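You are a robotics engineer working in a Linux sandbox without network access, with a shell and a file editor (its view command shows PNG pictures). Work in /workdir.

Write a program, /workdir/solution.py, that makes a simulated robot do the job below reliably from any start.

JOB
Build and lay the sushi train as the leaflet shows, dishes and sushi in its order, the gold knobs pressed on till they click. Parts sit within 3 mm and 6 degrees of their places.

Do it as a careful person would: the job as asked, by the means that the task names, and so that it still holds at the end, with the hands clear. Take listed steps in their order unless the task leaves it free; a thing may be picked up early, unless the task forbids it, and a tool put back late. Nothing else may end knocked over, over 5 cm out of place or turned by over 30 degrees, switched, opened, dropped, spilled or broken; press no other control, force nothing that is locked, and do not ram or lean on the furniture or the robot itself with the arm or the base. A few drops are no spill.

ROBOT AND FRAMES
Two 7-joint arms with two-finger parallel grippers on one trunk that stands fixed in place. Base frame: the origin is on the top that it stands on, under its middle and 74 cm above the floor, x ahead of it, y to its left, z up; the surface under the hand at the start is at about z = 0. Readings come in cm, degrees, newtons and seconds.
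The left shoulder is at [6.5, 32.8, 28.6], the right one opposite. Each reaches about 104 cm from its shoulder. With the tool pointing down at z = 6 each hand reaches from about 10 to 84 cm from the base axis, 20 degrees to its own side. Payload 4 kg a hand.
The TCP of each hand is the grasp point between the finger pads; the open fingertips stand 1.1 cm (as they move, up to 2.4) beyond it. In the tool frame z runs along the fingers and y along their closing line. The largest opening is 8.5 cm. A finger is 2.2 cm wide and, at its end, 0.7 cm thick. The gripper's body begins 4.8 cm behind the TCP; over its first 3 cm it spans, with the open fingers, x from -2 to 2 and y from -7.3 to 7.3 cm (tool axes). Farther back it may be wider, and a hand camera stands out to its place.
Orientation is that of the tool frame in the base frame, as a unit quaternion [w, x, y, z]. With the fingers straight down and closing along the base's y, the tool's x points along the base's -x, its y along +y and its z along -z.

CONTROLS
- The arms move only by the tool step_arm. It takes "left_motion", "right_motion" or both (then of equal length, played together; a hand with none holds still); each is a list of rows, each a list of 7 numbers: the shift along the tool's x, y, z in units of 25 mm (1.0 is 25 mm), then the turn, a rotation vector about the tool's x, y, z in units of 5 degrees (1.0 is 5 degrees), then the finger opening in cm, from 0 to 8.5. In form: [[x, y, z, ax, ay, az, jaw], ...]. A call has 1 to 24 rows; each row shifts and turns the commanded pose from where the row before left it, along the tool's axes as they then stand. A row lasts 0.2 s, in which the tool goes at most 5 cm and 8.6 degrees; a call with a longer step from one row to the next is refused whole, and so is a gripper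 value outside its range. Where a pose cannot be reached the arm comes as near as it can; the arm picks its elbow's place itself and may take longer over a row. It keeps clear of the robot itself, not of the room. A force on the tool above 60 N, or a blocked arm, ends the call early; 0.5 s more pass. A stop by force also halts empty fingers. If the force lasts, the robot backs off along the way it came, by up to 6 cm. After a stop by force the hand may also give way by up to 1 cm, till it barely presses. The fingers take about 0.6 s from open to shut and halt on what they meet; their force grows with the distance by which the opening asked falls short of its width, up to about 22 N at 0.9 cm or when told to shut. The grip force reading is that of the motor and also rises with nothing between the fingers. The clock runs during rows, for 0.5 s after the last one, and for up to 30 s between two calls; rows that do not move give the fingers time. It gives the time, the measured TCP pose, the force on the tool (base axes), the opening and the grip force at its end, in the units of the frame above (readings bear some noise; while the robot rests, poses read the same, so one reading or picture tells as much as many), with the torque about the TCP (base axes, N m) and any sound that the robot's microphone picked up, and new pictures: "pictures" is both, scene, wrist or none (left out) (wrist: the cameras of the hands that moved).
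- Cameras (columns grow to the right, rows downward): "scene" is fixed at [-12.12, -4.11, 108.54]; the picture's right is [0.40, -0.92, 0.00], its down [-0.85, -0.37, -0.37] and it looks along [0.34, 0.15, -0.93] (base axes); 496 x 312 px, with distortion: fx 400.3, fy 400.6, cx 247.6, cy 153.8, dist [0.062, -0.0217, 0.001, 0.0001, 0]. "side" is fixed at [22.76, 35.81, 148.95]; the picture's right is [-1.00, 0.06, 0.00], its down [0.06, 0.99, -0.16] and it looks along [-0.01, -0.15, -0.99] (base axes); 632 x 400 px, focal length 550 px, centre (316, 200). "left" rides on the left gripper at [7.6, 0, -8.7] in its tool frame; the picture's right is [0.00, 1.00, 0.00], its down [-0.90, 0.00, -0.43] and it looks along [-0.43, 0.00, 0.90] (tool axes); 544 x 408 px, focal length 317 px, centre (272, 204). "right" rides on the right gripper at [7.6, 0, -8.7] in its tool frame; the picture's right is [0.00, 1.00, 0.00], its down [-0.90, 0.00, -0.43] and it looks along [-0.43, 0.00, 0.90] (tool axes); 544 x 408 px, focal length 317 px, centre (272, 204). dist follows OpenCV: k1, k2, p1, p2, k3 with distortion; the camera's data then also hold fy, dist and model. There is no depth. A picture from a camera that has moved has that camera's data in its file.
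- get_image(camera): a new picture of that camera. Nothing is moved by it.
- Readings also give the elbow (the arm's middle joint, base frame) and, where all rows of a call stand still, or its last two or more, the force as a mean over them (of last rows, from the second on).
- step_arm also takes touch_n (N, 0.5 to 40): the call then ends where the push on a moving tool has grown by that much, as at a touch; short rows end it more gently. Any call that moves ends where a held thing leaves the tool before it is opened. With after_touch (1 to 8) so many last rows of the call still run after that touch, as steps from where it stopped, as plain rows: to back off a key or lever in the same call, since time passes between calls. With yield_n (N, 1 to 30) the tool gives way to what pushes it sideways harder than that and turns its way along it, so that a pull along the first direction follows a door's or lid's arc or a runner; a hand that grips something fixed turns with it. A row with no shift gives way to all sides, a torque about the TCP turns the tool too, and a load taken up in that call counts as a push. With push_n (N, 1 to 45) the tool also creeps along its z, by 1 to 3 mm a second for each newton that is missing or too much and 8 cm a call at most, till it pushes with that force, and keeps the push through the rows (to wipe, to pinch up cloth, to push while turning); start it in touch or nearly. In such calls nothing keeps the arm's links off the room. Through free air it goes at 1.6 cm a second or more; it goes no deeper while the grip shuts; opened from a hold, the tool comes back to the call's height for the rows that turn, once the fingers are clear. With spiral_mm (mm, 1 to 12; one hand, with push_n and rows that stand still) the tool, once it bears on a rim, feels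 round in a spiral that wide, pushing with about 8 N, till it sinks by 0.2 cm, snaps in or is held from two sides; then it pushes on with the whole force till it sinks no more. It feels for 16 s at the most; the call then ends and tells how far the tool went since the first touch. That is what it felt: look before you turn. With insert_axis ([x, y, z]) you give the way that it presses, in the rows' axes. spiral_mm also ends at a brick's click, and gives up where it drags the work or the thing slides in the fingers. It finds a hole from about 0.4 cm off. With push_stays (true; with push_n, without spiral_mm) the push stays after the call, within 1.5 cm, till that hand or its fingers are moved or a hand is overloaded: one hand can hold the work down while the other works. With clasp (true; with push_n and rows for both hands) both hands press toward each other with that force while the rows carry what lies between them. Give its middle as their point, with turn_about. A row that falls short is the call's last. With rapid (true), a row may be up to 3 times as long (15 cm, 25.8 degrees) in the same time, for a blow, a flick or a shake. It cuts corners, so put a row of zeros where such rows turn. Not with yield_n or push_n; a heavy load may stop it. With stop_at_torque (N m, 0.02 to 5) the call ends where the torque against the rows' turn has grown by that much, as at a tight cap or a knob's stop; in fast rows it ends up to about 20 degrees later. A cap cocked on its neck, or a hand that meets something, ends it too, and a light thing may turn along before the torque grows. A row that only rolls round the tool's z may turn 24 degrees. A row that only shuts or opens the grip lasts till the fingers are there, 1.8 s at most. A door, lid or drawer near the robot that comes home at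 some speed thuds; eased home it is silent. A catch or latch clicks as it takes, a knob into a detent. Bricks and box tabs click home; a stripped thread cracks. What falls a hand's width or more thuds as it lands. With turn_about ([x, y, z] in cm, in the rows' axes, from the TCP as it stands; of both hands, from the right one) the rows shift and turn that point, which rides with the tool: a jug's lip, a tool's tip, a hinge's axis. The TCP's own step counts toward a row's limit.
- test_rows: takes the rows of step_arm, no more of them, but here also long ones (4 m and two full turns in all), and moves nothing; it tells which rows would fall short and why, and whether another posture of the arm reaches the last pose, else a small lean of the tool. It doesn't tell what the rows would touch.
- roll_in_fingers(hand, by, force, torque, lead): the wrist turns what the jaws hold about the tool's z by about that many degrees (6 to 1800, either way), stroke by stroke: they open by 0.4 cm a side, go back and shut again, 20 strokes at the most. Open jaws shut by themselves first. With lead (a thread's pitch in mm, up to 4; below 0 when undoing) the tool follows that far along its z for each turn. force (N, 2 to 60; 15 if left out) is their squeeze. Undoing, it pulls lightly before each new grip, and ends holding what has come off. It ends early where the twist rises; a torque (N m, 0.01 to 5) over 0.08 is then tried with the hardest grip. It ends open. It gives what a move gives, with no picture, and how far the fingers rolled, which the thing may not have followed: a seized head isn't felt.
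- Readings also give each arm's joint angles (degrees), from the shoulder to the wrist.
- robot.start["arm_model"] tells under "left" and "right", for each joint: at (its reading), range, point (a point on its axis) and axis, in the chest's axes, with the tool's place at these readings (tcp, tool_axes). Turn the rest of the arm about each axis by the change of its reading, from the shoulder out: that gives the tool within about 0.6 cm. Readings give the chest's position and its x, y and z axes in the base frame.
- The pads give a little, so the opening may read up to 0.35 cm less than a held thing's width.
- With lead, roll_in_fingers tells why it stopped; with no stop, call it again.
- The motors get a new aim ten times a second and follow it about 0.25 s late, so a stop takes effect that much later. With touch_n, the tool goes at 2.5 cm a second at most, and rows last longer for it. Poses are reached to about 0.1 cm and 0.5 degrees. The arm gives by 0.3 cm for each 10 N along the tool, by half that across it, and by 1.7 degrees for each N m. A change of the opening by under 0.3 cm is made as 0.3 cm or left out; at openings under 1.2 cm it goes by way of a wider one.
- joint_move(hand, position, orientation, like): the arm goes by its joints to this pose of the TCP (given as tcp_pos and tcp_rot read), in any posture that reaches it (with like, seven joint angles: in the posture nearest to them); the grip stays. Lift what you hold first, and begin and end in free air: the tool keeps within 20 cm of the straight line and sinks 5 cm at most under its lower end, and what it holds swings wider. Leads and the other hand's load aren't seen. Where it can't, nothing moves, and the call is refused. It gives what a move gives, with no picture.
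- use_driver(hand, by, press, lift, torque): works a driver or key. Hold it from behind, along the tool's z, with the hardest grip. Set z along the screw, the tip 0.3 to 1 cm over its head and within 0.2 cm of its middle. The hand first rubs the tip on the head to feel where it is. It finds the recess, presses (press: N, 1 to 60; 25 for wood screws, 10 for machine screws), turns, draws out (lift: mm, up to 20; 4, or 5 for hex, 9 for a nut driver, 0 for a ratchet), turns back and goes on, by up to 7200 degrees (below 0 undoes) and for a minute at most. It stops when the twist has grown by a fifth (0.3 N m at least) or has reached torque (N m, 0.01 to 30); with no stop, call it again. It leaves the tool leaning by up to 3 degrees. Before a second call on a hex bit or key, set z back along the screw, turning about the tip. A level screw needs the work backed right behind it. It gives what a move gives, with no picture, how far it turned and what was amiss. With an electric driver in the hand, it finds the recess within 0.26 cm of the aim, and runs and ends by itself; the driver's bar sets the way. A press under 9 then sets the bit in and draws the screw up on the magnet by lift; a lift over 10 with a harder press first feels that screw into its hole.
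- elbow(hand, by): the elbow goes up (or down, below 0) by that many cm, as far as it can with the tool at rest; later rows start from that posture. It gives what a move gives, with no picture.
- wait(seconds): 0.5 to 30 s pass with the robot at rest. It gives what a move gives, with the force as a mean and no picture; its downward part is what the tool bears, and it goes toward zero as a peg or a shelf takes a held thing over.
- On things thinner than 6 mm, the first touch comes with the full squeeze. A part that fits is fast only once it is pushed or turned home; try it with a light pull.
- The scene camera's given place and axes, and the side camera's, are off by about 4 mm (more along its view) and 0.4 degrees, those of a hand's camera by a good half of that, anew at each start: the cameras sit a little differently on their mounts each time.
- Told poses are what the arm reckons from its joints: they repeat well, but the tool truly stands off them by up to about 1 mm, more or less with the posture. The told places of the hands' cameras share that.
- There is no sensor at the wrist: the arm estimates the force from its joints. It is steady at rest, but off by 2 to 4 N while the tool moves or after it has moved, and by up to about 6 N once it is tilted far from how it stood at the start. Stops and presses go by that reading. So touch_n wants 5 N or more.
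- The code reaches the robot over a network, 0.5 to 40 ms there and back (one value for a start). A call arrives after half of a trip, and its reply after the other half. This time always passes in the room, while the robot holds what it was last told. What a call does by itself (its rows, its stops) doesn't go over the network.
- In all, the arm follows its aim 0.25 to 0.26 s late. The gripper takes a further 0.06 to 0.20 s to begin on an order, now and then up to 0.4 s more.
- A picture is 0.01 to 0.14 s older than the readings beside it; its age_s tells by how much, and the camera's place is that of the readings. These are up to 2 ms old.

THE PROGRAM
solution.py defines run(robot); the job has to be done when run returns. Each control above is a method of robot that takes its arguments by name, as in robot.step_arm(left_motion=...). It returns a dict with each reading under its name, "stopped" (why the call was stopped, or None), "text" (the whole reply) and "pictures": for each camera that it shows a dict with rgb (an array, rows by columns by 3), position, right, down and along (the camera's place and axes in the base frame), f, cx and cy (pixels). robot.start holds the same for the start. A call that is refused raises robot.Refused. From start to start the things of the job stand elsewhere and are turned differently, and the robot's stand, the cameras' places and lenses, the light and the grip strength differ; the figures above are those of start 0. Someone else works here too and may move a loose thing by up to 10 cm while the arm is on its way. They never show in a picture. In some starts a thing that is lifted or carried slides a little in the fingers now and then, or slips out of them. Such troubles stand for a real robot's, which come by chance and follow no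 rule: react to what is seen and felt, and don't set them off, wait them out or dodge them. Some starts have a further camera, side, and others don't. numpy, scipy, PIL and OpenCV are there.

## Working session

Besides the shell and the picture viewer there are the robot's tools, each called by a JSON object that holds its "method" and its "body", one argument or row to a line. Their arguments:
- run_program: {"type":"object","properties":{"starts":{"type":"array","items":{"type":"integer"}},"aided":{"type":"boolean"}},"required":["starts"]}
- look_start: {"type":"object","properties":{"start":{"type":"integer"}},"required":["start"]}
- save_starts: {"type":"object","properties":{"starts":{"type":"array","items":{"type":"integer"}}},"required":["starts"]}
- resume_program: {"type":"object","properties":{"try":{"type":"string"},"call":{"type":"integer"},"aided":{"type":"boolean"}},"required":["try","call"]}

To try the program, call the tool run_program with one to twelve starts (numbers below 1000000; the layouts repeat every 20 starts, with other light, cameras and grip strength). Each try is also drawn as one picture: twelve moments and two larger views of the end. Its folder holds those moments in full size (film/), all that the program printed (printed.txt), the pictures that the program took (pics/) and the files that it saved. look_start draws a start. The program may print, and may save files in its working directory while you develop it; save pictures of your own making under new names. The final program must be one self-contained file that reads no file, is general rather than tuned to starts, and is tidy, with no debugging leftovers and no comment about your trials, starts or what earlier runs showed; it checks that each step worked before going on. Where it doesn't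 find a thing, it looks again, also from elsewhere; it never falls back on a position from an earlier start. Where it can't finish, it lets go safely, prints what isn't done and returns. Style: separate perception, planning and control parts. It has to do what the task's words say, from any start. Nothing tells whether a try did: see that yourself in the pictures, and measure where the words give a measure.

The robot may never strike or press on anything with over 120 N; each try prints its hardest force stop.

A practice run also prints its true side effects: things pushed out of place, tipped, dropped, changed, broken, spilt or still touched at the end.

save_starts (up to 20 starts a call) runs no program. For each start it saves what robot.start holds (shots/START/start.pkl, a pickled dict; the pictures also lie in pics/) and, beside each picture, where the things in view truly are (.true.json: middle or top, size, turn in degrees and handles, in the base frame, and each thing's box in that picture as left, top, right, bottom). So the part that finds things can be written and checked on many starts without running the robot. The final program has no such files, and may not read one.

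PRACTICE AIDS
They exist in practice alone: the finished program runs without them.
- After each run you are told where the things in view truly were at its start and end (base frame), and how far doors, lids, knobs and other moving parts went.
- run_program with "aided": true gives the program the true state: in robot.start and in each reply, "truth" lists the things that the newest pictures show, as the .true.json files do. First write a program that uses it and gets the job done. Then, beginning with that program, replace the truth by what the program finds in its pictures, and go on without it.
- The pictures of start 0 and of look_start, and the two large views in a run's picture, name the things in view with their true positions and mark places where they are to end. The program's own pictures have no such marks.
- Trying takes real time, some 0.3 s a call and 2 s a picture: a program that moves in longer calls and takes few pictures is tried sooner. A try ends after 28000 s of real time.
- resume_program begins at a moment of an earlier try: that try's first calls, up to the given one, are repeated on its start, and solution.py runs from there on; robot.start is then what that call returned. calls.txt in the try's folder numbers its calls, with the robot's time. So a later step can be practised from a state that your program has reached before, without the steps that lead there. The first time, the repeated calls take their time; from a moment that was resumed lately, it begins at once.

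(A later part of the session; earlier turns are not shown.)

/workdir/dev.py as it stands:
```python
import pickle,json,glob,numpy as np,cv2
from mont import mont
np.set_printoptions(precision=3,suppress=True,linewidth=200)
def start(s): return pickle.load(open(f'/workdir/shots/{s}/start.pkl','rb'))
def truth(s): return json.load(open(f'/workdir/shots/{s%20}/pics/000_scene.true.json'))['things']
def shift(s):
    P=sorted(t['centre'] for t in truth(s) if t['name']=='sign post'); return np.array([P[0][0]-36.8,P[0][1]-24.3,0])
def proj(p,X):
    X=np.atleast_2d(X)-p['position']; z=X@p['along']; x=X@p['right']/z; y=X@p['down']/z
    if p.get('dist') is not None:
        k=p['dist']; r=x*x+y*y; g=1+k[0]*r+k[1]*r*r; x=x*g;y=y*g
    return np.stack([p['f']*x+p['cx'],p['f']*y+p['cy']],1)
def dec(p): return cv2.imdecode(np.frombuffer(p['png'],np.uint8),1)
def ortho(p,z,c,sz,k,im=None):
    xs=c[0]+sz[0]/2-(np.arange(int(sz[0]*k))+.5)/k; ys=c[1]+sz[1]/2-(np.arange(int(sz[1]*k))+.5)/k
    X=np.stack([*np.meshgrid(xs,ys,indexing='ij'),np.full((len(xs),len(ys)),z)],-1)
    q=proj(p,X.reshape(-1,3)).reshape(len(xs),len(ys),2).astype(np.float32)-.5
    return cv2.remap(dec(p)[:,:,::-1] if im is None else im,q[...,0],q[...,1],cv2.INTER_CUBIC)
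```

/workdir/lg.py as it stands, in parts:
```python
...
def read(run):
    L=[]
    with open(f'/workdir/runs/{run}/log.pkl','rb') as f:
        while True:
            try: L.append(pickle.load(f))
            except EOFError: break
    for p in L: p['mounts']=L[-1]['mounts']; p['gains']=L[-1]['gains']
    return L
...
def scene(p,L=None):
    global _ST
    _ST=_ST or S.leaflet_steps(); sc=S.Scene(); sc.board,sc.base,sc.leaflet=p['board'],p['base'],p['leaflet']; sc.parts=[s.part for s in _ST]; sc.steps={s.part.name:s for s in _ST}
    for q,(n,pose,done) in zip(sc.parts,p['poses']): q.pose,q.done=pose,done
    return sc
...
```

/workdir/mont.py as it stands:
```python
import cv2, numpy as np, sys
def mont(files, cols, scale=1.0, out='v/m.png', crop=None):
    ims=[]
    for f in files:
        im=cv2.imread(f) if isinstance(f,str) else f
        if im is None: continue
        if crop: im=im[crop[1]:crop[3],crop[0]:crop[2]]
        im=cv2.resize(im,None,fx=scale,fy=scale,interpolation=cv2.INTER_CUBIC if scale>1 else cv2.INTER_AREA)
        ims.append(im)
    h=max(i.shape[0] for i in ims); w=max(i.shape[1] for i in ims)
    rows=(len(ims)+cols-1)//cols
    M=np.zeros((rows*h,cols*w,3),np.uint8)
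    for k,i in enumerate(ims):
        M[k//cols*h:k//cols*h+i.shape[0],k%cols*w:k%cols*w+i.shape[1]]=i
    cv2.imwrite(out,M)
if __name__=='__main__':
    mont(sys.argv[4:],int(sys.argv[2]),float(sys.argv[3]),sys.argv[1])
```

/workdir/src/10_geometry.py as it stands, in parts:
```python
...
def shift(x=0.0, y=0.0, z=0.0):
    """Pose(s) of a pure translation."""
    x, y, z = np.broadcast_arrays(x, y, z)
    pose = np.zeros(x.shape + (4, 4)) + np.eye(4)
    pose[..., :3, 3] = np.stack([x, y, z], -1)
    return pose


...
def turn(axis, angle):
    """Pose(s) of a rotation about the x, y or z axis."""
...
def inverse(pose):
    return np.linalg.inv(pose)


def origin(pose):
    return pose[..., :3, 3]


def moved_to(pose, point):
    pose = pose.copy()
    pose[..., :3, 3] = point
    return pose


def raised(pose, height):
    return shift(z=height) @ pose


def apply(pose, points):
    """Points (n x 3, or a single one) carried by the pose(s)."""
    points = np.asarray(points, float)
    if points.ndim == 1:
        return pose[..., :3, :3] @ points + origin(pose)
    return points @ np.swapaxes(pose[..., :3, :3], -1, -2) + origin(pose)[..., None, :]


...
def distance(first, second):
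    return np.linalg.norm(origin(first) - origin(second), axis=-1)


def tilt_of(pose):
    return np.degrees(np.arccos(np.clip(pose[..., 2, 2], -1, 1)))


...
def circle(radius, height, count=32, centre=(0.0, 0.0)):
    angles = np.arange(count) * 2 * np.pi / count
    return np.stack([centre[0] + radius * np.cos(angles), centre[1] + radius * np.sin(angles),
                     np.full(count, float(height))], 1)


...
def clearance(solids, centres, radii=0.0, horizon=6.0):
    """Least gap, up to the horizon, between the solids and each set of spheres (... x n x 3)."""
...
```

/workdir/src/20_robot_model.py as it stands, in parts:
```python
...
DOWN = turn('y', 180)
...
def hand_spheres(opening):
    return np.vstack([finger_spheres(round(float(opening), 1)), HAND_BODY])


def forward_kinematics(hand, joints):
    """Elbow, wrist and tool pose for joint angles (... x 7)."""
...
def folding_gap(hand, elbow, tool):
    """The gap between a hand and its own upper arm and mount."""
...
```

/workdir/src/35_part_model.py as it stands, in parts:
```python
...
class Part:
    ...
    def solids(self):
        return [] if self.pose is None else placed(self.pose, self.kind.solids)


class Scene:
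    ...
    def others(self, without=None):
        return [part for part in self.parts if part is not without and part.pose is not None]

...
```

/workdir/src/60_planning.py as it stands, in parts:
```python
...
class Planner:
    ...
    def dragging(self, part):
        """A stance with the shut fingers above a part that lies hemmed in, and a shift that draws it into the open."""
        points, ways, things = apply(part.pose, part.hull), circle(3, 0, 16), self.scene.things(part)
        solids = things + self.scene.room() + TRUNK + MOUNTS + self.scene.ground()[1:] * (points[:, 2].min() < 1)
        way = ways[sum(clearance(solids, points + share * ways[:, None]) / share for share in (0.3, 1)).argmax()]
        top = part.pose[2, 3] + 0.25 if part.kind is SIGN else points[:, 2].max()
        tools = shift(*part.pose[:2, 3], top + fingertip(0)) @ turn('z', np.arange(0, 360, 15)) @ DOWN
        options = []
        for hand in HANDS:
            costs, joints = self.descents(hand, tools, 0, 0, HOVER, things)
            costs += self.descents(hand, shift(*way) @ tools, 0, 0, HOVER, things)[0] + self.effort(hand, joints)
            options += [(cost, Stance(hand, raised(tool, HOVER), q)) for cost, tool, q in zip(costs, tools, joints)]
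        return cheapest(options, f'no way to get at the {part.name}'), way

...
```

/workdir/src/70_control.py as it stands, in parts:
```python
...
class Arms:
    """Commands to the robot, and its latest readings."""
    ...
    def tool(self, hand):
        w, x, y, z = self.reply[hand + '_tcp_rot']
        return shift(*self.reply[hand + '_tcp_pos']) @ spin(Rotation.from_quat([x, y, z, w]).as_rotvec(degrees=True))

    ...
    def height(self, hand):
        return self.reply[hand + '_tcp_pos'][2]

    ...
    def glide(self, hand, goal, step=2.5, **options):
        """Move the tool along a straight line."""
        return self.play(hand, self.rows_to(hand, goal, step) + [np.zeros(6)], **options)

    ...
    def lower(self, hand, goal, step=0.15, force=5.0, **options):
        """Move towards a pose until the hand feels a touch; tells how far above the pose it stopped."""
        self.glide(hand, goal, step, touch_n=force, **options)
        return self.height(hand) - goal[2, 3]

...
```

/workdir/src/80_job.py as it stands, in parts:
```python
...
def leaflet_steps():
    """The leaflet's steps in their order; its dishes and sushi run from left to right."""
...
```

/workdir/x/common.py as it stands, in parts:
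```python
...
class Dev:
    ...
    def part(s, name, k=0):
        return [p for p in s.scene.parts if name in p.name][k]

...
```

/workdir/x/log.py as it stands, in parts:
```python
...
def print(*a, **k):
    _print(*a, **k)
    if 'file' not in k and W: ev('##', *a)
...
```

View /workdir/v/m.png

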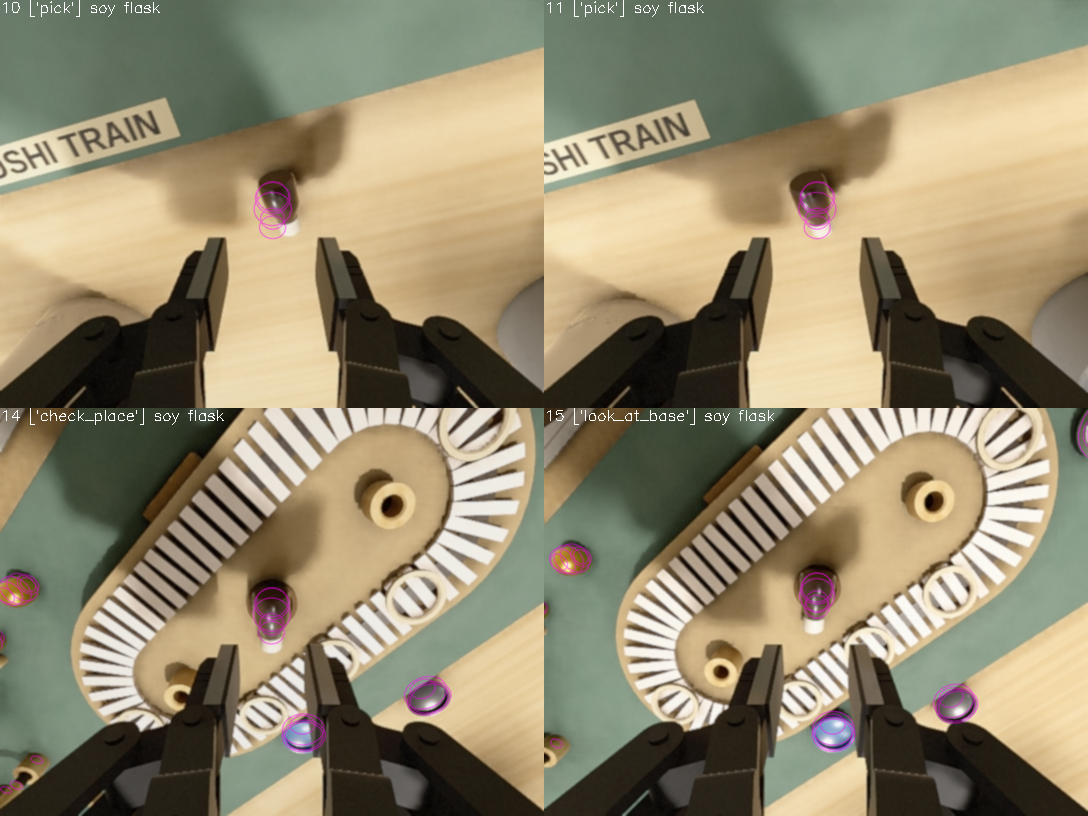

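```bash
cd /workdir && export OMP_NUM_THREADS=1 && cat t21.py | head -40; sed -n 60,86p runs/030_start27/events.txt | cut -c1-140; python3 - <<'E'
from lg import *
for run,name,key in (('030_start27','black dish','black'),('030_start33','blue dish','blue')):
  L=read(run)
  for k,p in enumerate(L):
    if p['step']==name and p['tag'][0] in('aim','close_on','check_place'):
        t=[x for x in p['truth'] or [] if key in str(x.get('name',x))]
        st=[s for s in S.leaflet_steps() if s.part.name==name][0]
        goal=S.origin(p['base']@st.place)
        bel=None if not p['held'] else S.origin(p['tool']@p['held'][2])
        print(k,p['tag'][0],goal.round(2),None if bel is None else bel.round(2),S.origin(p['tool']).round(2),[{a:b for a,b in x.items() if a not in('box','boxes','name')} for x in t][:1])
E
python3 lg.py 030_start27 77 79 80 95
```

```text
from lg import *
import glob
def tname(n):
    w=n.split()
    return {'flask':'flask','post':'sign post','sleeve':'sleeve','sign':'sushi sign','knob':'knob','dish':w[0]+' footed','sushi':'roll' if w[0]=='roll' else w[0]}[w[-1]]
def true_of(p,n,near):
    T=[t for t in p['truth'] or [] if tname(n) in t['name']]
    t=min(T,key=lambda t:np.linalg.norm(t['centre']-near),default=None)
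    return t if t is not None and np.linalg.norm(t['centre']-near)<5 else None
if __name__=='__main__':
  for run in sys.argv[1:]:
    L=read(run); first=None; n=0; D=[]
    for k,p in enumerate(L):
        if not p['held'] or p['held'][1]!=p['hand']: first=None; continue
        pose=p['tool']@p['held'][2]; t=true_of(p,p['held'][0],S.origin(pose))
        if t is None: continue
        d=(t['centre']-S.origin(pose))@p['tool'][:3,:3]; tl=S.tilt_of(pose); dt=t['tilt']-(min(tl,180-tl) if 'sleeve' in p['held'][0] else tl); n+=1; D.append(d)
        if first is None: first=(d,dt)
        if np.abs(d-first[0]).max()>.2 or abs(abs(dt)-abs(first[1]))>3 or np.abs(d).max()>.3: print(run,k,p['tag'][0],p['held'][0],'d',d.round(2),'first',first[0].round(2),'tilt %.0f (%.0f first) of %.0f'%(dt,first[1],tl))
    print(run,n,np.mean(D,0).round(2),np.std(D,0).round(2))
 476.6    sits red dish True (array([ 0.06, -0.03]), np.float64(0.0)) #58 cpu35
 476.6 pick blue dish left [-11.13  12.61   2.35] tilt 0 lean 0 open 1.6 #59
 502.0    got 3.59 31.4
 514.2    lower 0.28 F [-1.7, 0.7, 6.9]  
 518.0    sits blue dish True (array([ 0.07, -0.04]), np.float64(0.0)) #62 cpu37
 518.0 pick white dish right [11.16 -7.19  2.35] tilt 0 lean 0 open 1.6 #63
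 539.5    got 3.59 32.0
 556.0    lower 0.27 F [-0.4, -1.2, 0.2] stop 
 559.3    sits white dish True (array([-0.02,  0.  ]), np.float64(0.0)) #66 cpu39
 576.2 inspect green dish [-15.74 -38.89   1.76] 64 #68
 576.2 pick green dish right [-15.74 -38.89   1.76] tilt 64 lean 22 open 1.6 #69
 589.7    got 3.59 31.9
 598.5    lower 0.58 F [-1.9, -4.9, -1.2] stop 
 601.2 pick green dish left [-10.99 -29.     2.35] tilt 0 lean 0 open 1.6 #71
 622.5    got 3.59 31.7
 636.8    lower 0.43 F [0.3, 0.3, 7.0]  
 640.5    sits green dish True (array([0.01, 0.08]), np.float64(0.0)) #74 cpu42
 640.5 pick black dish left [-12.33 -17.12   2.35] tilt 0 lean 0 open 1.6 #75
 652.8    got 3.59 31.9
 664.6    lower 0.45 F [1.1, 1.0, 5.6] stop 
 668.5    lower 0.46 F [0.1, 0.9, 3.6] stop 
 672.3    lower 0.45 F [-0.2, 1.6, 3.8] stop 
 675.8    lower 0.47 F [0.9, -0.3, 3.8] stop 
 679.5    lower 0.44 F [0.3, 0.2, 4.8] stop 
 683.5    lower 0.45 F [1.4, 1.0, 3.8] stop 
 687.4    lower 0.52 F [-0.4, 1.9, 4.7] stop 
 689.2 ## black dish: the black dish does not go into its place
76 close_on [ 33.73 -16.72   6.87] None [ 21.57 -21.33   4.47] [{'centre': [21.5, -21.3, 2.5], 'size': [3.6, 3.6, 1.3], 'yaw': -117.0, 'tilt': 4, 'foot_top_z': [1.7, 3.2]}]
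77 aim [ 33.73 -16.72   6.87] [ 33.74 -16.69   9.84] [ 33.74 -16.65  11.96] [{'centre': [33.8, -16.8, 10.0], 'size': [3.6, 3.6, 1.3], 'yaw': 3.0, 'tilt': 4, 'foot_top_z': [9.2, 10.8]}]
79 close_on [ 33.75 -16.69   6.87] None [ 24.92 -27.2    4.47] [{'centre': [24.9, -27.2, 2.4], 'size': [3.6, 3.6, 1.3], 'yaw': 3.0, 'tilt': 2, 'foot_top_z': [1.7, 3.2]}]
80 aim [ 33.75 -16.69   6.87] [ 33.71 -16.68   9.91] [ 33.72 -16.64  12.03] [{'centre': [33.7, -16.6, 9.9], 'size': [3.6, 3.6, 1.3], 'yaw': 3.0, 'tilt': 2, 'foot_top_z': [9.2, 10.7]}]
82 close_on [ 33.76 -16.68   6.87] None [ 24.86 -27.17   4.35] [{'centre': [24.9, -27.0, 2.4], 'size': [3.6, 3.6, 1.3], 'yaw': 4.0, 'tilt': 1, 'foot_top_z': [1.7, 3.1]}]
83 aim [ 33.76 -16.68   6.87] [ 33.77 -16.7    9.84] [ 33.78 -16.75  11.84] [{'centre': [33.8, -16.6, 9.9], 'size': [3.6, 3.6, 1.3], 'yaw': 4.0, 'tilt': 1, 'foot_top_z': [9.2, 10.6]}]
85 close_on [ 33.75 -16.7    6.87] None [ 24.35 -27.1    4.38] [{'centre': [24.4, -27.0, 2.4], 'size': [3.6, 3.6, 1.3], 'yaw': 3.0, 'tilt': 0, 'foot_top_z': [1.7, 3.0]}]
86 aim [ 33.75 -16.7    6.87] [ 33.69 -16.74   9.87] [ 33.69 -16.75  11.9 ] [{'centre': [33.7, -16.6, 9.9], 'size': [3.6, 3.6, 1.3], 'yaw': 3.0, 'tilt': 0, 'foot_top_z': [9.2, 10.6]}]
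88 close_on [ 33.74 -16.7    6.87] None [ 24.86 -27.02   4.41] [{'centre': [24.9, -27.0, 2.4], 'size': [3.6, 3.6, 1.3], 'yaw': 4.0, 'tilt': 1, 'foot_top_z': [1.7, 3.1]}]
89 aim [ 33.74 -16.7    6.87] [ 33.77 -16.67   9.83] [ 33.77 -16.64  11.89] [{'centre': [33.8, -16.6, 9.9], 'size': [3.6, 3.6, 1.3], 'yaw': 4.0, 'tilt': 1, 'foot_top_z': [9.2, 10.6]}]
91 close_on [ 33.76 -16.69   6.87] None [ 24.89 -27.01   4.36] [{'centre': [24.9, -27.0, 2.4], 'size': [3.6, 3.6, 1.3], 'yaw': 4.0, 'tilt': 1, 'foot_top_z': [1.7, 3.1]}]
92 aim [ 33.76 -16.69   6.87] [ 33.77 -16.69   9.83] [ 33.77 -16.64  11.84] [{'centre': [33.8, -16.6, 9.9], 'size': [3.6, 3.6, 1.3], 'yaw': 4.0, 'tilt': 1, 'foot_top_z': [9.2, 10.6]}]
94 close_on [ 33.75 -16.68   6.87] None [ 24.85 -27.08   4.45] [{'centre': [24.9, -27.0, 2.4], 'size': [3.6, 3.6, 1.3], 'yaw': 5.0, 'tilt': 2, 'foot_top_z': [1.7, 3.2]}]
95 aim [ 33.75 -16.68   6.87] [ 33.78 -16.66   9.83] [ 33.78 -16.71  11.93] [{'centre': [33.8, -16.6, 9.9], 'size': [3.6, 3.6, 1.3], 'yaw': 5.0, 'tilt': 2, 'foot_top_z': [9.2, 10.7]}]
96 check_place [ 33.77 -16.68   6.87] None [ 33.68 -16.8   14.1 ] [{'centre': [33.7, -16.7, 6.9], 'size': [3.6, 3.6, 1.3], 'yaw': 5.0, 'tilt': 0, 'foot_top_z': [6.2, 7.5]}]
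89 close_on [28.61  1.98  6.87] None [22.48  3.49  4.36] [{'centre': [22.4, 3.6, 2.4], 'size': [3.6, 3.6, 1.3], 'yaw': 99.0, 'tilt': 2, 'foot_top_z': [1.7, 3.1]}]
90 aim [28.61  1.98  6.87] [28.6   1.97  9.88] [28.56  1.96 11.89] [{'centre': [28.5, 2.0, 9.9], 'size': [3.6, 3.6, 1.3], 'yaw': 99.0, 'tilt': 1, 'foot_top_z': [9.2, 10.6]}]
92 close_on [28.63  1.9   6.87] None [23.08 16.87  4.59] [{'centre': [22.6, 17.2, 2.4], 'size': [3.6, 3.6, 1.3], 'yaw': 53.0, 'tilt': 3, 'foot_top_z': [1.7, 3.2]}]
93 aim [28.63  1.9   6.87] [28.63  1.89  9.84] [28.32  2.07 12.08] [{'centre': [28.7, 1.9, 9.9], 'size': [3.6, 3.6, 1.3], 'yaw': -127.0, 'tilt': 2, 'foot_top_z': [9.1, 10.7]}]
94 check_place [28.6   1.87  6.87] None [28.26  2.04 13.86] [{'centre': [28.7, 1.9, 6.9], 'size': [3.6, 3.6, 1.3], 'yaw': -127.0, 'tilt': 0, 'foot_top_z': [6.2, 7.5]}]
```

View /workdir/v/m.png

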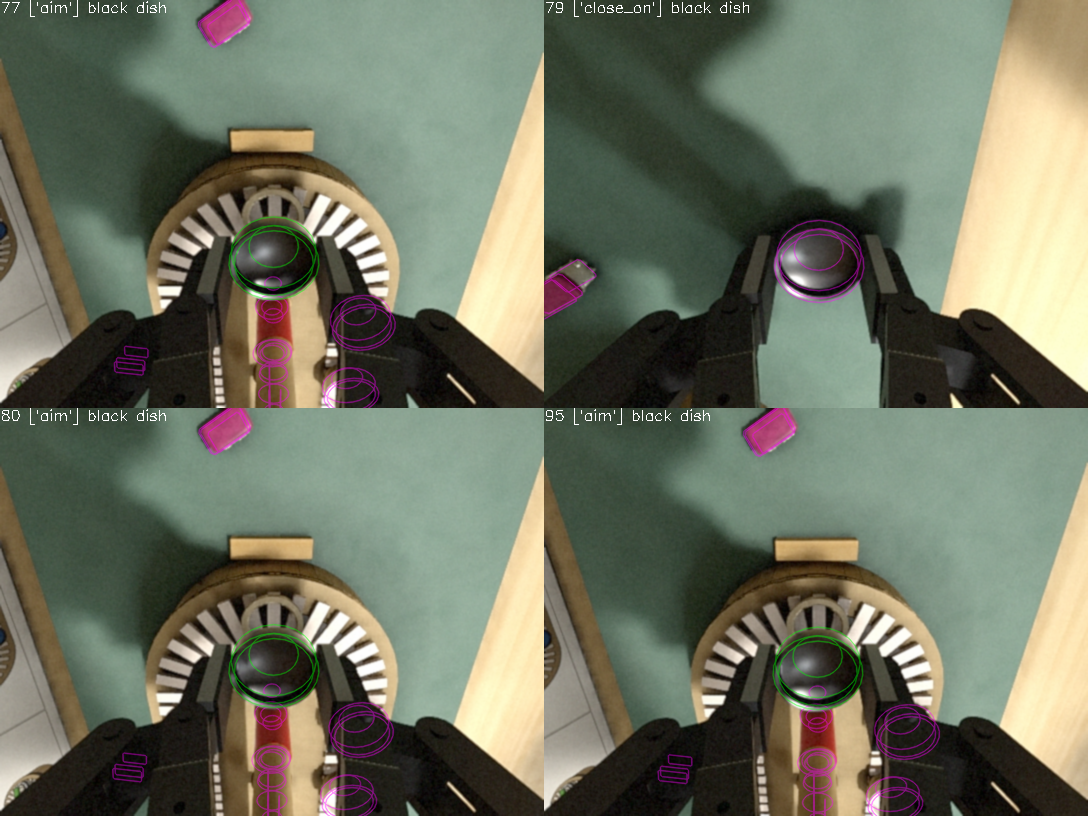

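```bash
cd /workdir && export OMP_NUM_THREADS=1 && python3 - <<'E'
from lg import *
import re,glob
for run in ('030_start27','030_start33','030_start32'):
  L=read(run); E=[(float(l.split()[0]),l) for l in open(f'runs/{run}/events.txt')]
  for k,p in enumerate(L):
    if p['tag'][0]=='aim' and ('dish' in p['step']):
        sc=scene(p); tool=S.raised(p['tool'],-3.0); sp=S.hand_spheres(3.6); c=S.apply(tool,sp[:,:3])
        sol=[s for q in sc.others() if 'knob' in q.name or 'sign' in q.name for s in q.solids()]
        g=np.array([S.clearance(sol,c[i:i+1],sp[i:i+1,3],9.) for i in range(len(sp))]).ravel(); i=g.argmin()
        kn=min((q for q in sc.others() if 'knob' in q.name),key=lambda q:S.distance(q.pose,tool))
        lo=[l.split()[2] for t,l in E if t>p['clock'] and 'lower' in l][0]
        print(run[-2:],k,p['step'],p['hand'],'lean %.0f'%(180-S.tilt_of(tool)),'gap %.2f'%g[i],sp[i].round(1),'knob in tool',S.apply(S.inverse(tool),S.origin(kn.pose)).round(1),'lower',lo)
E
grep -n '^[0-9]* 6[56][0-9]\.' runs/030_start27/calls.txt; cat x/common.py | head -60
```

```text
27 57 red dish right lean 10 gap 1.08 [ 1.3  2.3 -8.3  2. ] knob in tool [ 5.   3.4 -6.4] lower 0.26
27 61 blue dish left lean 0 gap 1.14 [-1.3  0.  -8.3  2. ] knob in tool [-5.4  0.2 -7.4] lower 0.28
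27 65 white dish right lean 0 gap 1.60 [-0.9  5.8 -7.4  1.1] knob in tool [-3.   8.9 -7.5] lower 0.27
27 73 green dish left lean 0 gap 1.18 [-1.3  0.  -8.3  2. ] knob in tool [-5.4 -0.5 -7.5] lower 0.43
27 77 black dish left lean 0 gap 0.58 [-1.3  0.  -8.3  2. ] knob in tool [-4.9  0.  -7.4] lower 0.45
27 80 black dish left lean 0 gap 0.58 [-1.3  0.  -8.3  2. ] knob in tool [-4.9 -0.  -7.4] lower 0.47
27 83 black dish left lean 1 gap 0.61 [-1.3  0.  -8.3  2. ] knob in tool [-4.9  0.1 -7.6] lower 0.62
27 86 black dish left lean 0 gap 0.69 [-1.3  0.  -8.3  2. ] knob in tool [-5.  -0.1 -7.5] lower 0.55
27 89 black dish left lean 0 gap 0.57 [-1.3  0.  -8.3  2. ] knob in tool [-4.9  0.  -7.5] lower 0.53
27 92 black dish left lean 0 gap 0.55 [-1.3  0.  -8.3  2. ] knob in tool [-4.8  0.  -7.6] lower 0.61
27 95 black dish left lean 0 gap 0.65 [-1.3  0.  -8.3  2. ] knob in tool [-4.9  0.  -7.5] lower 0.49
33 86 red dish right lean 10 gap 1.13 [ 1.3 -2.3 -8.3  2. ] knob in tool [ 5.  -3.5 -6.5] lower 0.28
33 90 blue dish left lean 0 gap 1.31 [-1.3  0.  -8.3  2. ] knob in tool [-5.6  0.2 -7.5] lower 0.5
33 93 blue dish left lean 10 gap 1.53 [ 1.3 -2.3 -8.3  2. ] knob in tool [ 5.2 -4.1 -6.5] lower 0.26
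33 97 white dish left lean 0 gap 1.62 [-0.9 -5.1 -5.1  1.1] knob in tool [-7.1  6.1 -7.3] lower 0.19
33 103 green dish left lean 0 gap 1.23 [-1.3  0.  -8.3  2. ] knob in tool [-5.5 -0.4 -7.4] lower 0.44
33 109 black dish left lean 10 gap 1.18 [-1.3 -2.3 -8.3  2. ] knob in tool [-5.  -3.5 -6.5] lower 0.3
32 61 red dish right lean 10 gap 1.04 [ 1.3  2.3 -8.3  2. ] knob in tool [ 4.9  3.3 -6.5] lower 0.27
32 67 blue dish left lean 0 gap 1.19 [-1.3  0.  -8.3  2. ] knob in tool [-5.5  0.3 -7.4] lower 0.31
32 71 white dish right lean 0 gap 1.46 [-0.9  5.1 -5.1  1.1] knob in tool [-3.   8.9 -7.4] lower 0.26
32 77 green dish right lean 20 gap 2.43 [-1.2  4.3 -2.8  0.8] knob in tool [-8.3  1.1 -4.9] lower 0.29
32 83 black dish left lean 10 gap 0.97 [-1.3 -2.3 -8.3  2. ] knob in tool [-4.9 -3.4 -6.5] lower 0.3
325:325 650.6 s step_arm
326:326 651.3 s step_arm
327:327 652.8 s step_arm
328:328 653.8 s joint_move
329:329 659.9 s joint_move
330:330 660.6 s step_arm
331:331 662.3 s step_arm
332:332 664.6 s step_arm
333:333 665.5 s step_arm
334:334 666.5 s step_arm
335:335 668.5 s step_arm
336:336 669.4 s step_arm
import json, pickle, time
np.set_printoptions(precision=2, suppress=True, linewidth=200)
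KINDS = {'flask': FLASK, 'post': POST, 'sleeve': SLEEVE, 'sign': SIGN, 'dish': DISH, 'roll': ROLL, 'nigiri': NIGIRI}
LOG = []


class Dev:
    def __init__(s, robot, site, truth):
        s.arms = Arms(robot); s.scene = Scene(); s.plan = Planner(s.scene, s.arms)
        s.scene.board = s.scene.base = shift(*site, 0)
        s.scene.leaflet = s.scene.board @ shift(17.5, 0, 0)
        s.mount = {h: CAMERA_MOUNT for h in HANDS}
        for t in truth:
            k = KINDS[t['name'].split()[-1]]
            s.scene.parts.append(Part(t['name'], k, shift(*t['centre']) @ turn('z', t['yaw'])))

    def part(s, name, k=0):
        return [p for p in s.scene.parts if name in p.name][k]

    def look(s, hand, tag, move=True):
        if move:
            s.arms.pause(hand, pictures='wrist')
        r = s.arms.reply; p = dict(r['pictures'][hand])
        v = View(p, hand, r[hand + '_tcp_pos'], r[hand + '_grip_width'], s.mount[hand])
        p['png'] = cv2.imencode('.png', p.pop('rgb'))[1].tobytes()
        p.update(tag=tag, hand=hand, tcp=np.array(r[hand + '_tcp_pos']), width=r[hand + '_grip_width'], truth=r.get('truth'),
                 joints=r[hand + '_joint angles'], tools={h: s.arms.tool(h) for h in HANDS})
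        LOG.append(p); pickle.dump(LOG, open('log.pkl', 'wb'))
        return v

    def go(s, stance, part=None, hold=None):
        sp = hand_spheres(s.arms.width(stance.hand))
        if hold is not None:
            sp = np.vstack([sp, load_spheres(part.kind, hold)])
        for st in s.plan.route(stance, sp, part if hold is not None else None):
            s.arms.swing(st)

    def park(s, hand):
        s.go(s.plan.stance(hand, s.scene.board @ shift(-3, 47 * SIDE[hand], 22) @ turn('z', 180) @ DOWN))

    def say(s, hand, tag):
        r = s.arms.reply
        print(tag, r[hand + '_tcp_pos'], 'F', r[hand + '_contact_force'], 'w', r[hand + '_grip_width'], str(r['stopped'])[:60], 't', r['clock'])

    def aim(s, hand, target, dist, heading, slant):
        R = turn('z', heading) @ turn('y', 25.5 - slant) @ DOWN; C = R @ CAMERA_MOUNT
        st = s.plan.stance(hand, moved_to(R, np.array(target) - dist * C[:3, 2] - origin(C)))
        if st is None:
            print('no stance', hand, target, heading, slant); return False
        try:
            s.go(st)
        except Setback as e:
            print(e); return False
        return True

    def touch(s, hand, x, y, z0, z1, tag):
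        T = s.arms.tool(hand)
        s.arms.glide(hand, moved_to(T, [x, y, max(z0, T[2, 3])])); s.arms.glide(hand, moved_to(T, [x, y, z0]))
        s.arms.glide(hand, moved_to(T, [x, y, z1]), 0.15, touch_n=6)
        s.say(hand, tag); print('   tip z', s.arms.tool(hand)[2, 3] - fingertip(s.arms.width(hand)))
```

```bash
cd /workdir && cat > x/probe.py <<'E'
np.set_printoptions(precision=2, suppress=True, linewidth=200)
def run(robot):
    a = Arms(robot); h = 'left'; knob = np.array([33.8, -11.8, 17.5])
    a.jaw[h] = 3.0
    T = a.tool(h); a.glide(h, moved_to(T, [33.8, -16.7, 14]))
    R = moved_to(T, 0)
    for dx, dy in ((-4, 0), (-4.5, 0), (-5, 0), (-5.5, 0), (-6, 0), (-6.5, 0), (-7, 0), (-5, 1), (-5, -1), (-5, 2), (-5, -2), (-4.3, 3), (-4.3, -3)):
        p = knob - R[:3, :3] @ [dx, dy, 0]
        a.glide(h, moved_to(T, [*p[:2], 14]))
        a.glide(h, moved_to(T, [*p[:2], 11.5]), touch_n=8)
        a.lower(h, moved_to(T, [*p[:2], 8.3]), 0.2)
        r = a.reply
        print(dx, dy, 'behind %.2f' % (17.5 - a.height(h)), r[h + '_contact_force'], r[h + '_torque'], bool(r['stopped']))
        a.glide(h, moved_to(T, [*p[:2], 14]))
E
cat build.sh; sed -i 's/self.scene.ground()\[1:\] \* (points\[:, 2\].min() < 1)/self.scene.ground()[1:] * bool(points[:, 2].min() < 1)/' src/60_planning.py; sed -n 312,333p runs/030_start27/calls.txt | tr '\n' ';'; tail -3 runs/030_start27/calls.txt; grep -n '98[0-9]\.' runs/030_start27/calls.txt
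```

```text
#!/bin/bash
cd /workdir; python3 - "$@" <<'P'
import glob,sys
files=sorted(glob.glob('src/[0-9]*.py'))+sys.argv[1:]
open('solution.py','w').write('\n\n\n'.join(open(f).read().strip('\n') for f in files)+'\n')
P
python3 -c "import solution"
312 622.5 s step_arm;313 632.1 s joint_move;314 632.9 s step_arm;315 634.7 s step_arm;316 636.8 s step_arm;317 638.3 s step_arm;318 639.8 s step_arm;319 640.5 s step_arm;320 643.1 s step_arm;321 644.6 s joint_move;322 645.3 s step_arm;323 646.3 s step_arm;324 648.8 s step_arm;325 650.6 s step_arm;326 651.3 s step_arm;327 652.8 s step_arm;328 653.8 s joint_move;329 659.9 s joint_move;330 660.6 s step_arm;331 662.3 s step_arm;332 664.6 s step_arm;333 665.5 s step_arm;684 1186.4 s step_arm
685 1189.8 s joint_move
686 1194.5 s joint_move
567:567 981.5 s step_arm
568:568 982.6 s step_arm
569:569 984.1 s step_arm
570:570 984.8 s step_arm
571:571 986.3 s step_arm
572:572 988.0 s joint_move
```

```bash
cd /workdir && python3 - <<'E'
from dev import *
for s in (1,5,8,16):
    print(s,[(t['name'][:12],t['centre']) for t in truth(s) if t['centre'][1]>12])
E
sed -n 1,30p dev.py
```

```text
1 [('mini soy fla', [21.4, 15.2, 3.5]), ('sign post', [36.8, 30.5, 7.1]), ('red post sle', [40.8, 26.5, 3.2]), ('sign post', [36.8, 24.3, 7.1]), ('red post sle', [29.6, 26.3, 3.2]), ('slip-on sush', [45.5, 29.0, 4.0])]
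5 [('mini soy fla', [18.6, 27.3, 3.5]), ('sign post', [31.8, 30.5, 7.1]), ('red post sle', [26.8, 34.1, 3.2]), ('sign post', [31.8, 24.3, 7.1]), ('red post sle', [34.0, 20.3, 3.2]), ('slip-on sush', [39.8, 33.6, 4.0])]
8 [('sign post', [36.8, 30.5, 7.1]), ('red post sle', [47.5, 19.1, 3.2]), ('sign post', [36.8, 24.3, 7.1]), ('red post sle', [41.0, 27.2, 3.2]), ('slip-on sush', [46.0, 34.2, 4.0])]
16 [('mini soy fla', [20.5, 19.2, 3.5]), ('sign post', [36.8, 30.5, 7.1]), ('red post sle', [30.6, 34.1, 3.2]), ('sign post', [36.8, 24.3, 7.1]), ('red post sle', [36.0, 33.8, 3.2]), ('slip-on sush', [44.8, 28.4, 4.0])]
import pickle,json,glob,numpy as np,cv2
from mont import mont
np.set_printoptions(precision=3,suppress=True,linewidth=200)
def start(s): return pickle.load(open(f'/workdir/shots/{s}/start.pkl','rb'))
def truth(s): return json.load(open(f'/workdir/shots/{s%20}/pics/000_scene.true.json'))['things']
def shift(s):
    P=sorted(t['centre'] for t in truth(s) if t['name']=='sign post'); return np.array([P[0][0]-36.8,P[0][1]-24.3,0])
def proj(p,X):
    X=np.atleast_2d(X)-p['position']; z=X@p['along']; x=X@p['right']/z; y=X@p['down']/z
    if p.get('dist') is not None:
        k=p['dist']; r=x*x+y*y; g=1+k[0]*r+k[1]*r*r; x=x*g;y=y*g
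    return np.stack([p['f']*x+p['cx'],p['f']*y+p['cy']],1)
def dec(p): return cv2.imdecode(np.frombuffer(p['png'],np.uint8),1)
def ortho(p,z,c,sz,k,im=None):
    xs=c[0]+sz[0]/2-(np.arange(int(sz[0]*k))+.5)/k; ys=c[1]+sz[1]/2-(np.arange(int(sz[1]*k))+.5)/k
    X=np.stack([*np.meshgrid(xs,ys,indexing='ij'),np.full((len(xs),len(ys)),z)],-1)
    q=proj(p,X.reshape(-1,3)).reshape(len(xs),len(ys),2).astype(np.float32)-.5
    return cv2.remap(dec(p)[:,:,::-1] if im is None else im,q[...,0],q[...,1],cv2.INTER_CUBIC)
```

```bash
cd /workdir && cat > x/probe.py <<'E'
np.set_printoptions(precision=2, suppress=True, linewidth=200)
def run(robot):
    a = Arms(robot); h = 'left'; top = np.array([36.8, 30.5, 12.5])
    T = DOWN
    a.glide(h, moved_to(T, [26, 11, 36])); a.glide(h, moved_to(T, [26, 11, 22])); a.glide(h, moved_to(T, [30, 30.5, 20]))
    for dx, dy in ((-3.5, 0), (-4, 0), (-4.5, 0), (-5, 0), (-5.5, 0), (-6, 0), (-6.5, 0), (-4.8, 1), (-4.8, -1), (-4.8, 1.8), (-4.8, -1.8), (-4, 2.6), (-3.5, 3.4)):
        p = top + [dx, dy, 0]
        a.glide(h, moved_to(T, [*p[:2], 9]), touch_n=8)
        a.lower(h, moved_to(T, [*p[:2], 3.1]), 0.26)
        r = a.reply
        print(dx, dy, 'behind %.2f' % (12.5 - a.height(h)), r[h + '_contact_force'], r[h + '_torque'], bool(r['stopped']))
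        a.glide(h, moved_to(T, [*p[:2], 9]))
    a.glide(h, moved_to(T, [28, 30.5, 9])); a.glide(h, moved_to(T, [28, 26, 18]))
    a.glide('right', moved_to(T, [26, -16, 38])); a.glide('right', moved_to(T, [26, -16, 26]))
    G = shift(28, -2, 22) @ turn('x', 75) @ turn('z', 0) @ DOWN
    a.glide('right', G, pictures='wrist')
E
./build.sh x/probe.py
```

```text
(no output)
```

{"method": "run_program", "body": {
  "starts": [8],
  "aided": true
}}

```text
start 8: the program ran to its end; ended at 119 s after 47 calls; force stops 0; side effects: none; picture: runs/031_start8/film.png
truly, at the start (base frame, cm): mini soy flask middle [9.1, 11.1, 1.8], turned 13.0 degrees; sign post middle [36.8, 30.5, 7.1], turned -90.0 degrees; red post sleeve middle [47.5, 19.1, 3.2], turned 81.0 degrees; sign post middle [36.8, 24.3, 7.1], turned -90.0 degrees; red post sleeve middle [41.0, 27.2, 3.2], turned -167.0 degrees; slip-on sushi sign middle [46.0, 34.2, 4.0], turned -77.0 degrees; red footed dish middle [45.1, -39.6, 2.4], turned -73.0 degrees; egg nigiri middle [32.0, -35.8, 2.5], turned -174.0 degrees; blue footed dish middle [20.0, -40.8, 2.4], turned 97.0 degrees; carrot nigiri middle [46.4, -20.4, 2.5], turned -162.0 degrees; white footed dish middle [36.8, -24.0, 2.4], turned -30.0 degrees; seaweed roll middle [47.6, -29.1, 2.5], turned -51.0 degrees; green footed dish middle [22.3, -20.6, 2.4], turned 91.0 degrees; beetroot nigiri middle [45.2, -24.5, 2.5], turned -55.0 degrees; black footed dish middle [28.3, -25.1, 2.4], turned 51.0 degrees; cucumber nigiri middle [43.3, -28.9, 2.5], turned -99.0 degrees
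truly, at the end (base frame, cm): mini soy flask middle [9.1, 11.1, 1.8], turned 13.0 degrees; sign post middle [36.8, 30.5, 7.1], turned -90.0 degrees; red post sleeve middle [47.5, 19.1, 3.2], turned 81.0 degrees; sign post middle [36.8, 24.3, 7.1], turned -90.0 degrees; red post sleeve middle [41.0, 27.2, 3.2], turned -167.0 degrees; slip-on sushi sign middle [46.0, 34.2, 4.0], turned -77.0 degrees; red footed dish middle [45.1, -39.6, 2.4], turned -73.0 degrees; egg nigiri middle [32.0, -35.8, 2.5], turned -174.0 degrees; blue footed dish middle [20.0, -40.8, 2.4], turned 97.0 degrees; carrot nigiri middle [46.4, -20.4, 2.5], turned -162.0 degrees; white footed dish middle [36.8, -24.0, 2.4], turned -30.0 degrees; seaweed roll middle [47.6, -29.1, 2.5], turned -51.0 degrees; green footed dish middle [22.3, -20.6, 2.4], turned 91.0 degrees; beetroot nigiri middle [45.2, -24.5, 2.5], turned -55.0 degrees; black footed dish middle [28.3, -25.1, 2.4], turned 51.0 degrees; cucumber nigiri middle [43.3, -28.9, 2.5], turned -99.0 degrees
-3.5 0 behind 8.31 [-0.4, -0.6, -0.5] [0.06, 0.06, 0.05] True
-4 0 behind 8.32 [-0.2, -0.8, -0.5] [-0.1, -0.04, -0.09] True
-4.5 0 behind 8.31 [2.0, 0.8, 0.6] [-0.31, 0.31, 0.04] True
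-5 0 behind 8.34 [1.0, -1.2, 2.2] [0.09, 0.16, 0.03] True
-5.5 0 behind 8.30 [2.1, -0.9, 0.6] [-0.02, 0.34, -0.03] True
-6 0 behind 9.51 [1.6, -1.7, 0.2] [0.19, 0.26, 0.03] False
-6.5 0 behind 9.42 [0.3, -1.3, -1.4] [0.21, 0.1, 0.11] False
-4.8 1 behind 8.33 [0.6, 0.0, 1.7] [-0.19, 0.27, -0.03] True
-4.8 -1 behind 8.34 [1.5, -3.1, -1.0] [0.29, 0.23, -0.05] True
-4.8 1.8 behind 8.29 [1.5, -1.3, 0.2] [0.07, 0.14, -0.02] True
-4.8 -1.8 behind 8.33 [-0.1, 0.4, 0.6] [-0.22, 0.08, -0.07] True
-4 2.6 behind 9.45 [1.8, 0.7, -0.1] [-0.29, 0.33, 0.04] False
-3.5 3.4 behind 9.44 [1.6, -0.8, 0.4] [-0.07, 0.4, 0.09] False
```

```bash
cd /workdir && ls runs/031_start8/pics; python3 - <<'E'
import cv2,glob,numpy as np
f=sorted(glob.glob('runs/031_start8/pics/*right.png'))[-1]
a=cv2.imread(f); b=cv2.imread('runs/030_start33/pics/000_side.png')[40:150,170:350]
cv2.imwrite('v/m.png',np.hstack([cv2.resize(a,(680,510)),cv2.resize(b,(835,510),interpolation=cv2.INTER_CUBIC)]))
E
```

```text
000_left.json
000_left.png
000_right.json
000_right.png
000_scene.json
000_scene.png
000_side.json
000_side.png
063_right.json
063_right.png
```

View /workdir/v/m.png

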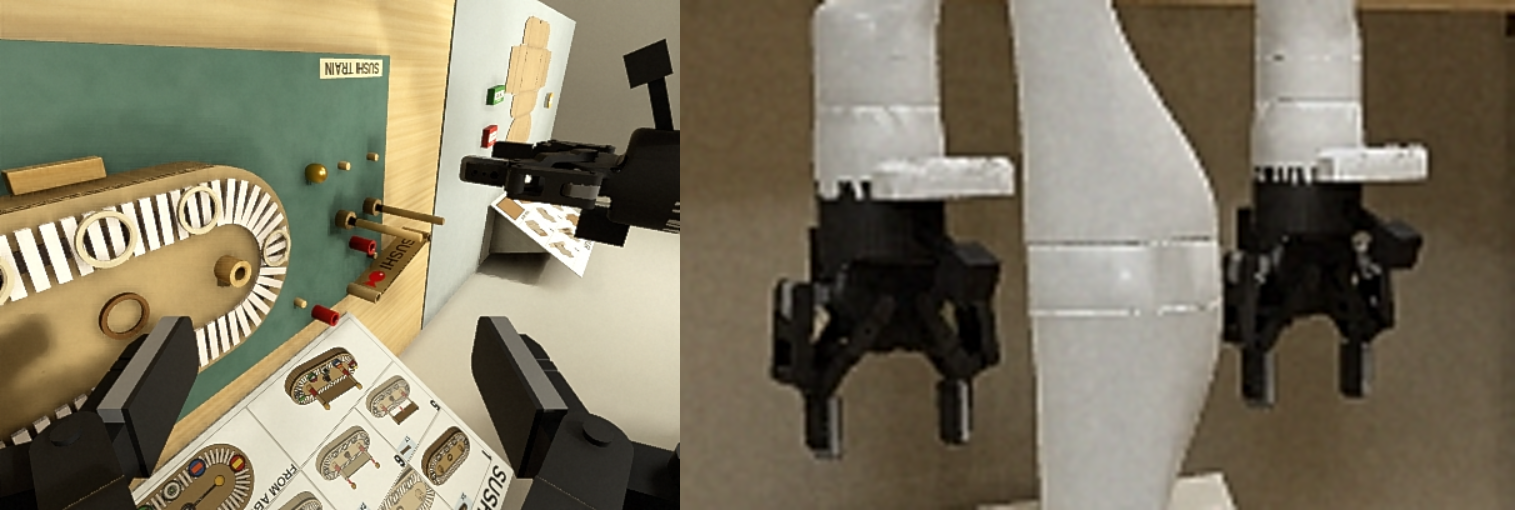

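```bash
cd /workdir && export OMP_NUM_THREADS=1
sed -n 26,33p runs/030_start32/events.txt; python3 t21.py 030_start27 030_start32 030_start33; grep -n ' 2[56][0-9]\.' runs/030_start32/calls.txt | tr '\n' ';'; grep '^2[56]' runs/030_start32/swings.txt;  python3 lg.py 030_start32 36 37 38 42
```

```text
 226.6    lower 0.29 F [0.9, 1.5, 2.4] stop 
 230.6    sits right sleeve True (array([0.03, 0.04]), np.float64(0.0)) #33 cpu18
 238.6 inspect sign [18.16 29.07  1.73] 91 #35
 238.6 pick sign left [18.16 29.07  1.73] tilt 91 lean 14 open 1.6 #36
 252.3    got 4.58 18.6
 261.1    ! joint_move stopped (left hand): the held thing left the tool; the commanded pose is now the measured one None
 261.1 ## sign: the left arm did not get there: stopped (left hand): the held thing left the tool; the commanded pose is now the measured one
 263.4 ## sign: the sign has slipped out of the fingers
030_start27 24 [-0.01 -0.02 -0.06] [0.09 0.06 0.07]
030_start32 16 [-0.01 -0.01 -0.03] [0.08 0.06 0.05]
030_start33 13 aim soy flask d [-0.56 -0.04  0.83] first [-0.56 -0.04  0.83] tilt 97 (97 first) of 0
030_start33 19 [-0.04  0.02  0.01] [0.15 0.07 0.2 ]
128:128 250.0 s step_arm;129:129 250.8 s step_arm;130:130 252.3 s step_arm;131:131 255.9 s joint_move;132:132 261.1 s joint_move;133:133 261.9 s step_arm;134:134 262.6 s step_arm;135:135 263.4 s step_arm;136:136 264.9 s step_arm;252.3 left 25.3 28.5 -1.9 118.0 27.2 30.1 95.7 11.1 27.0 0.0 125.5 26.4 36.6 46.4
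255.9 left 10.5 27.1 -0.6 125.4 26.9 36.8 46.1 -31.3 30.6 0.0 132.3 -58.8 55.7 -90.8
264.9 left 13.4 32.2 7.6 123.2 -1.1 52.4 -43.8 26.6 5.2 0.1 130.7 15.3 54.5 -136.6
```

View /workdir/v/m.png

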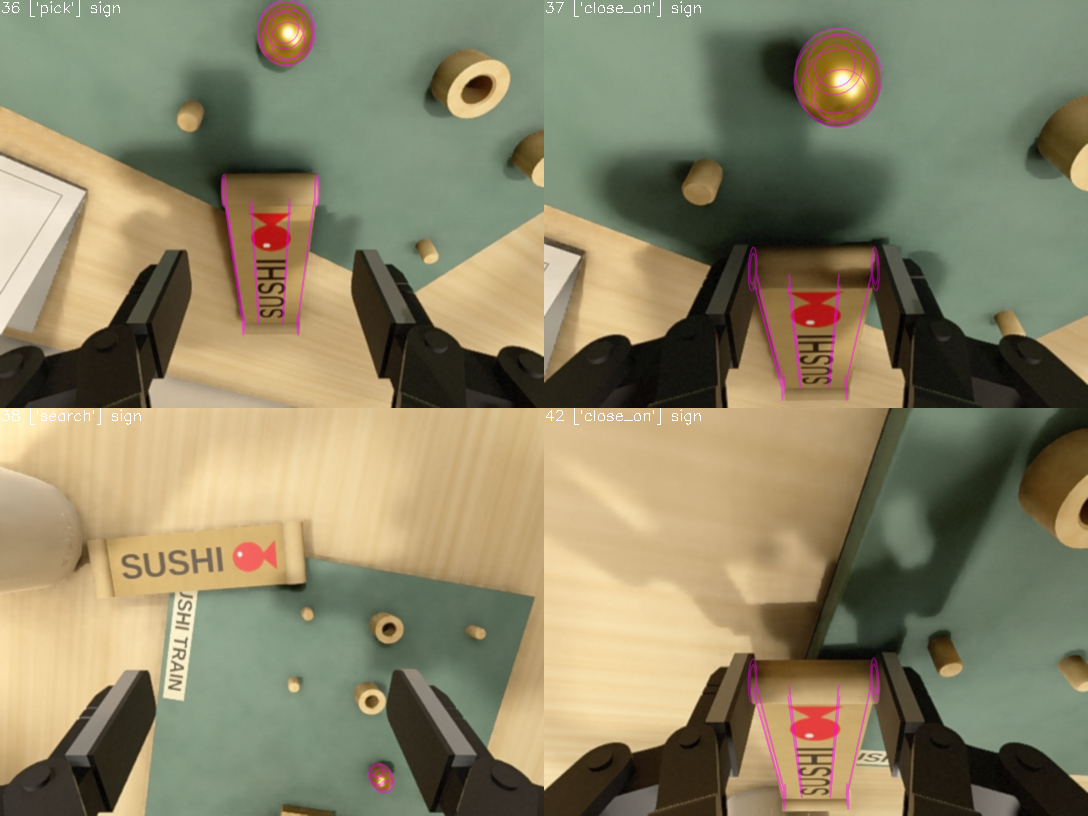

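```bash
cd /workdir && export OMP_NUM_THREADS=1 && cat > t40.py <<'E'
from lg import *
import glob
def swings(run):
    C=[l.split() for l in open(f'runs/{run}/calls.txt')]; t=np.array([float(c[1]) for c in C]); R=[]
    for l in open(f'runs/{run}/swings.txt'):
        f=l.split(); c=float(f[0]); q=np.array(f[2:],float).reshape(2,7)
        k=np.flatnonzero(np.abs(t-c)<.06)
        if len(k) and k[-1]+1<len(C) and C[k[-1]+1][3]=='joint_move': R.append((run,c,f[1],q,t[k[-1]+1]-c,k[-1]+2))
    return R
def shape(h,q):
    J=q[0]+np.linspace(0,1,60)[:,None]*(q[1]-q[0]); e,w,T=S.forward_kinematics(h,J); P=S.origin(T)
    u=P[-1]-P[0]; s=np.clip((P-P[0])@u/(u@u+1e-9),0,1); off=np.linalg.norm(P-P[0]-s[:,None]*u,axis=1).max()
    return off,min(P[0,2],P[-1,2])-P[:,2].min(),S.folding_gap(h,e,T).min(),np.linalg.norm(np.diff(P,axis=0),axis=1).sum()
if __name__=='__main__':
    R=[r for run in sys.argv[1:] for r in swings(run)]
    D=np.array([np.abs(r[3][1]-r[3][0]).max() for r in R]); T=np.array([r[4] for r in R])
    im=np.full((500,700,3),255,np.uint8)
    for d,t in zip(D,T): cv2.circle(im,(int(d*2),int(500-t*30)),2,(0,0,0),-1)
    cv2.imwrite('v/m.png',im)
    for lo in range(0,340,30):
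        m=(D>=lo)&(D<lo+30)
        if m.any(): print(lo,m.sum(),np.percentile(T[m]-D[m]/25,[0,50,90,100]).round(2))
E
python3 t40.py 030_start24 030_start27 030_start32 030_start33
```

```text
0 205 [ 0.63  0.89  1.37 10.69]
30 165 [0.62 1.16 1.63 4.33]
60 84 [0.83 1.5  2.26 3.51]
90 42 [0.99 1.88 2.8  4.43]
120 20 [-0.28  2.21  2.8   3.11]
150 12 [2.33 2.5  2.63 2.66]
210 1 [2.8 2.8 2.8 2.8]
240 2 [3.17 3.25 3.31 3.33]
```

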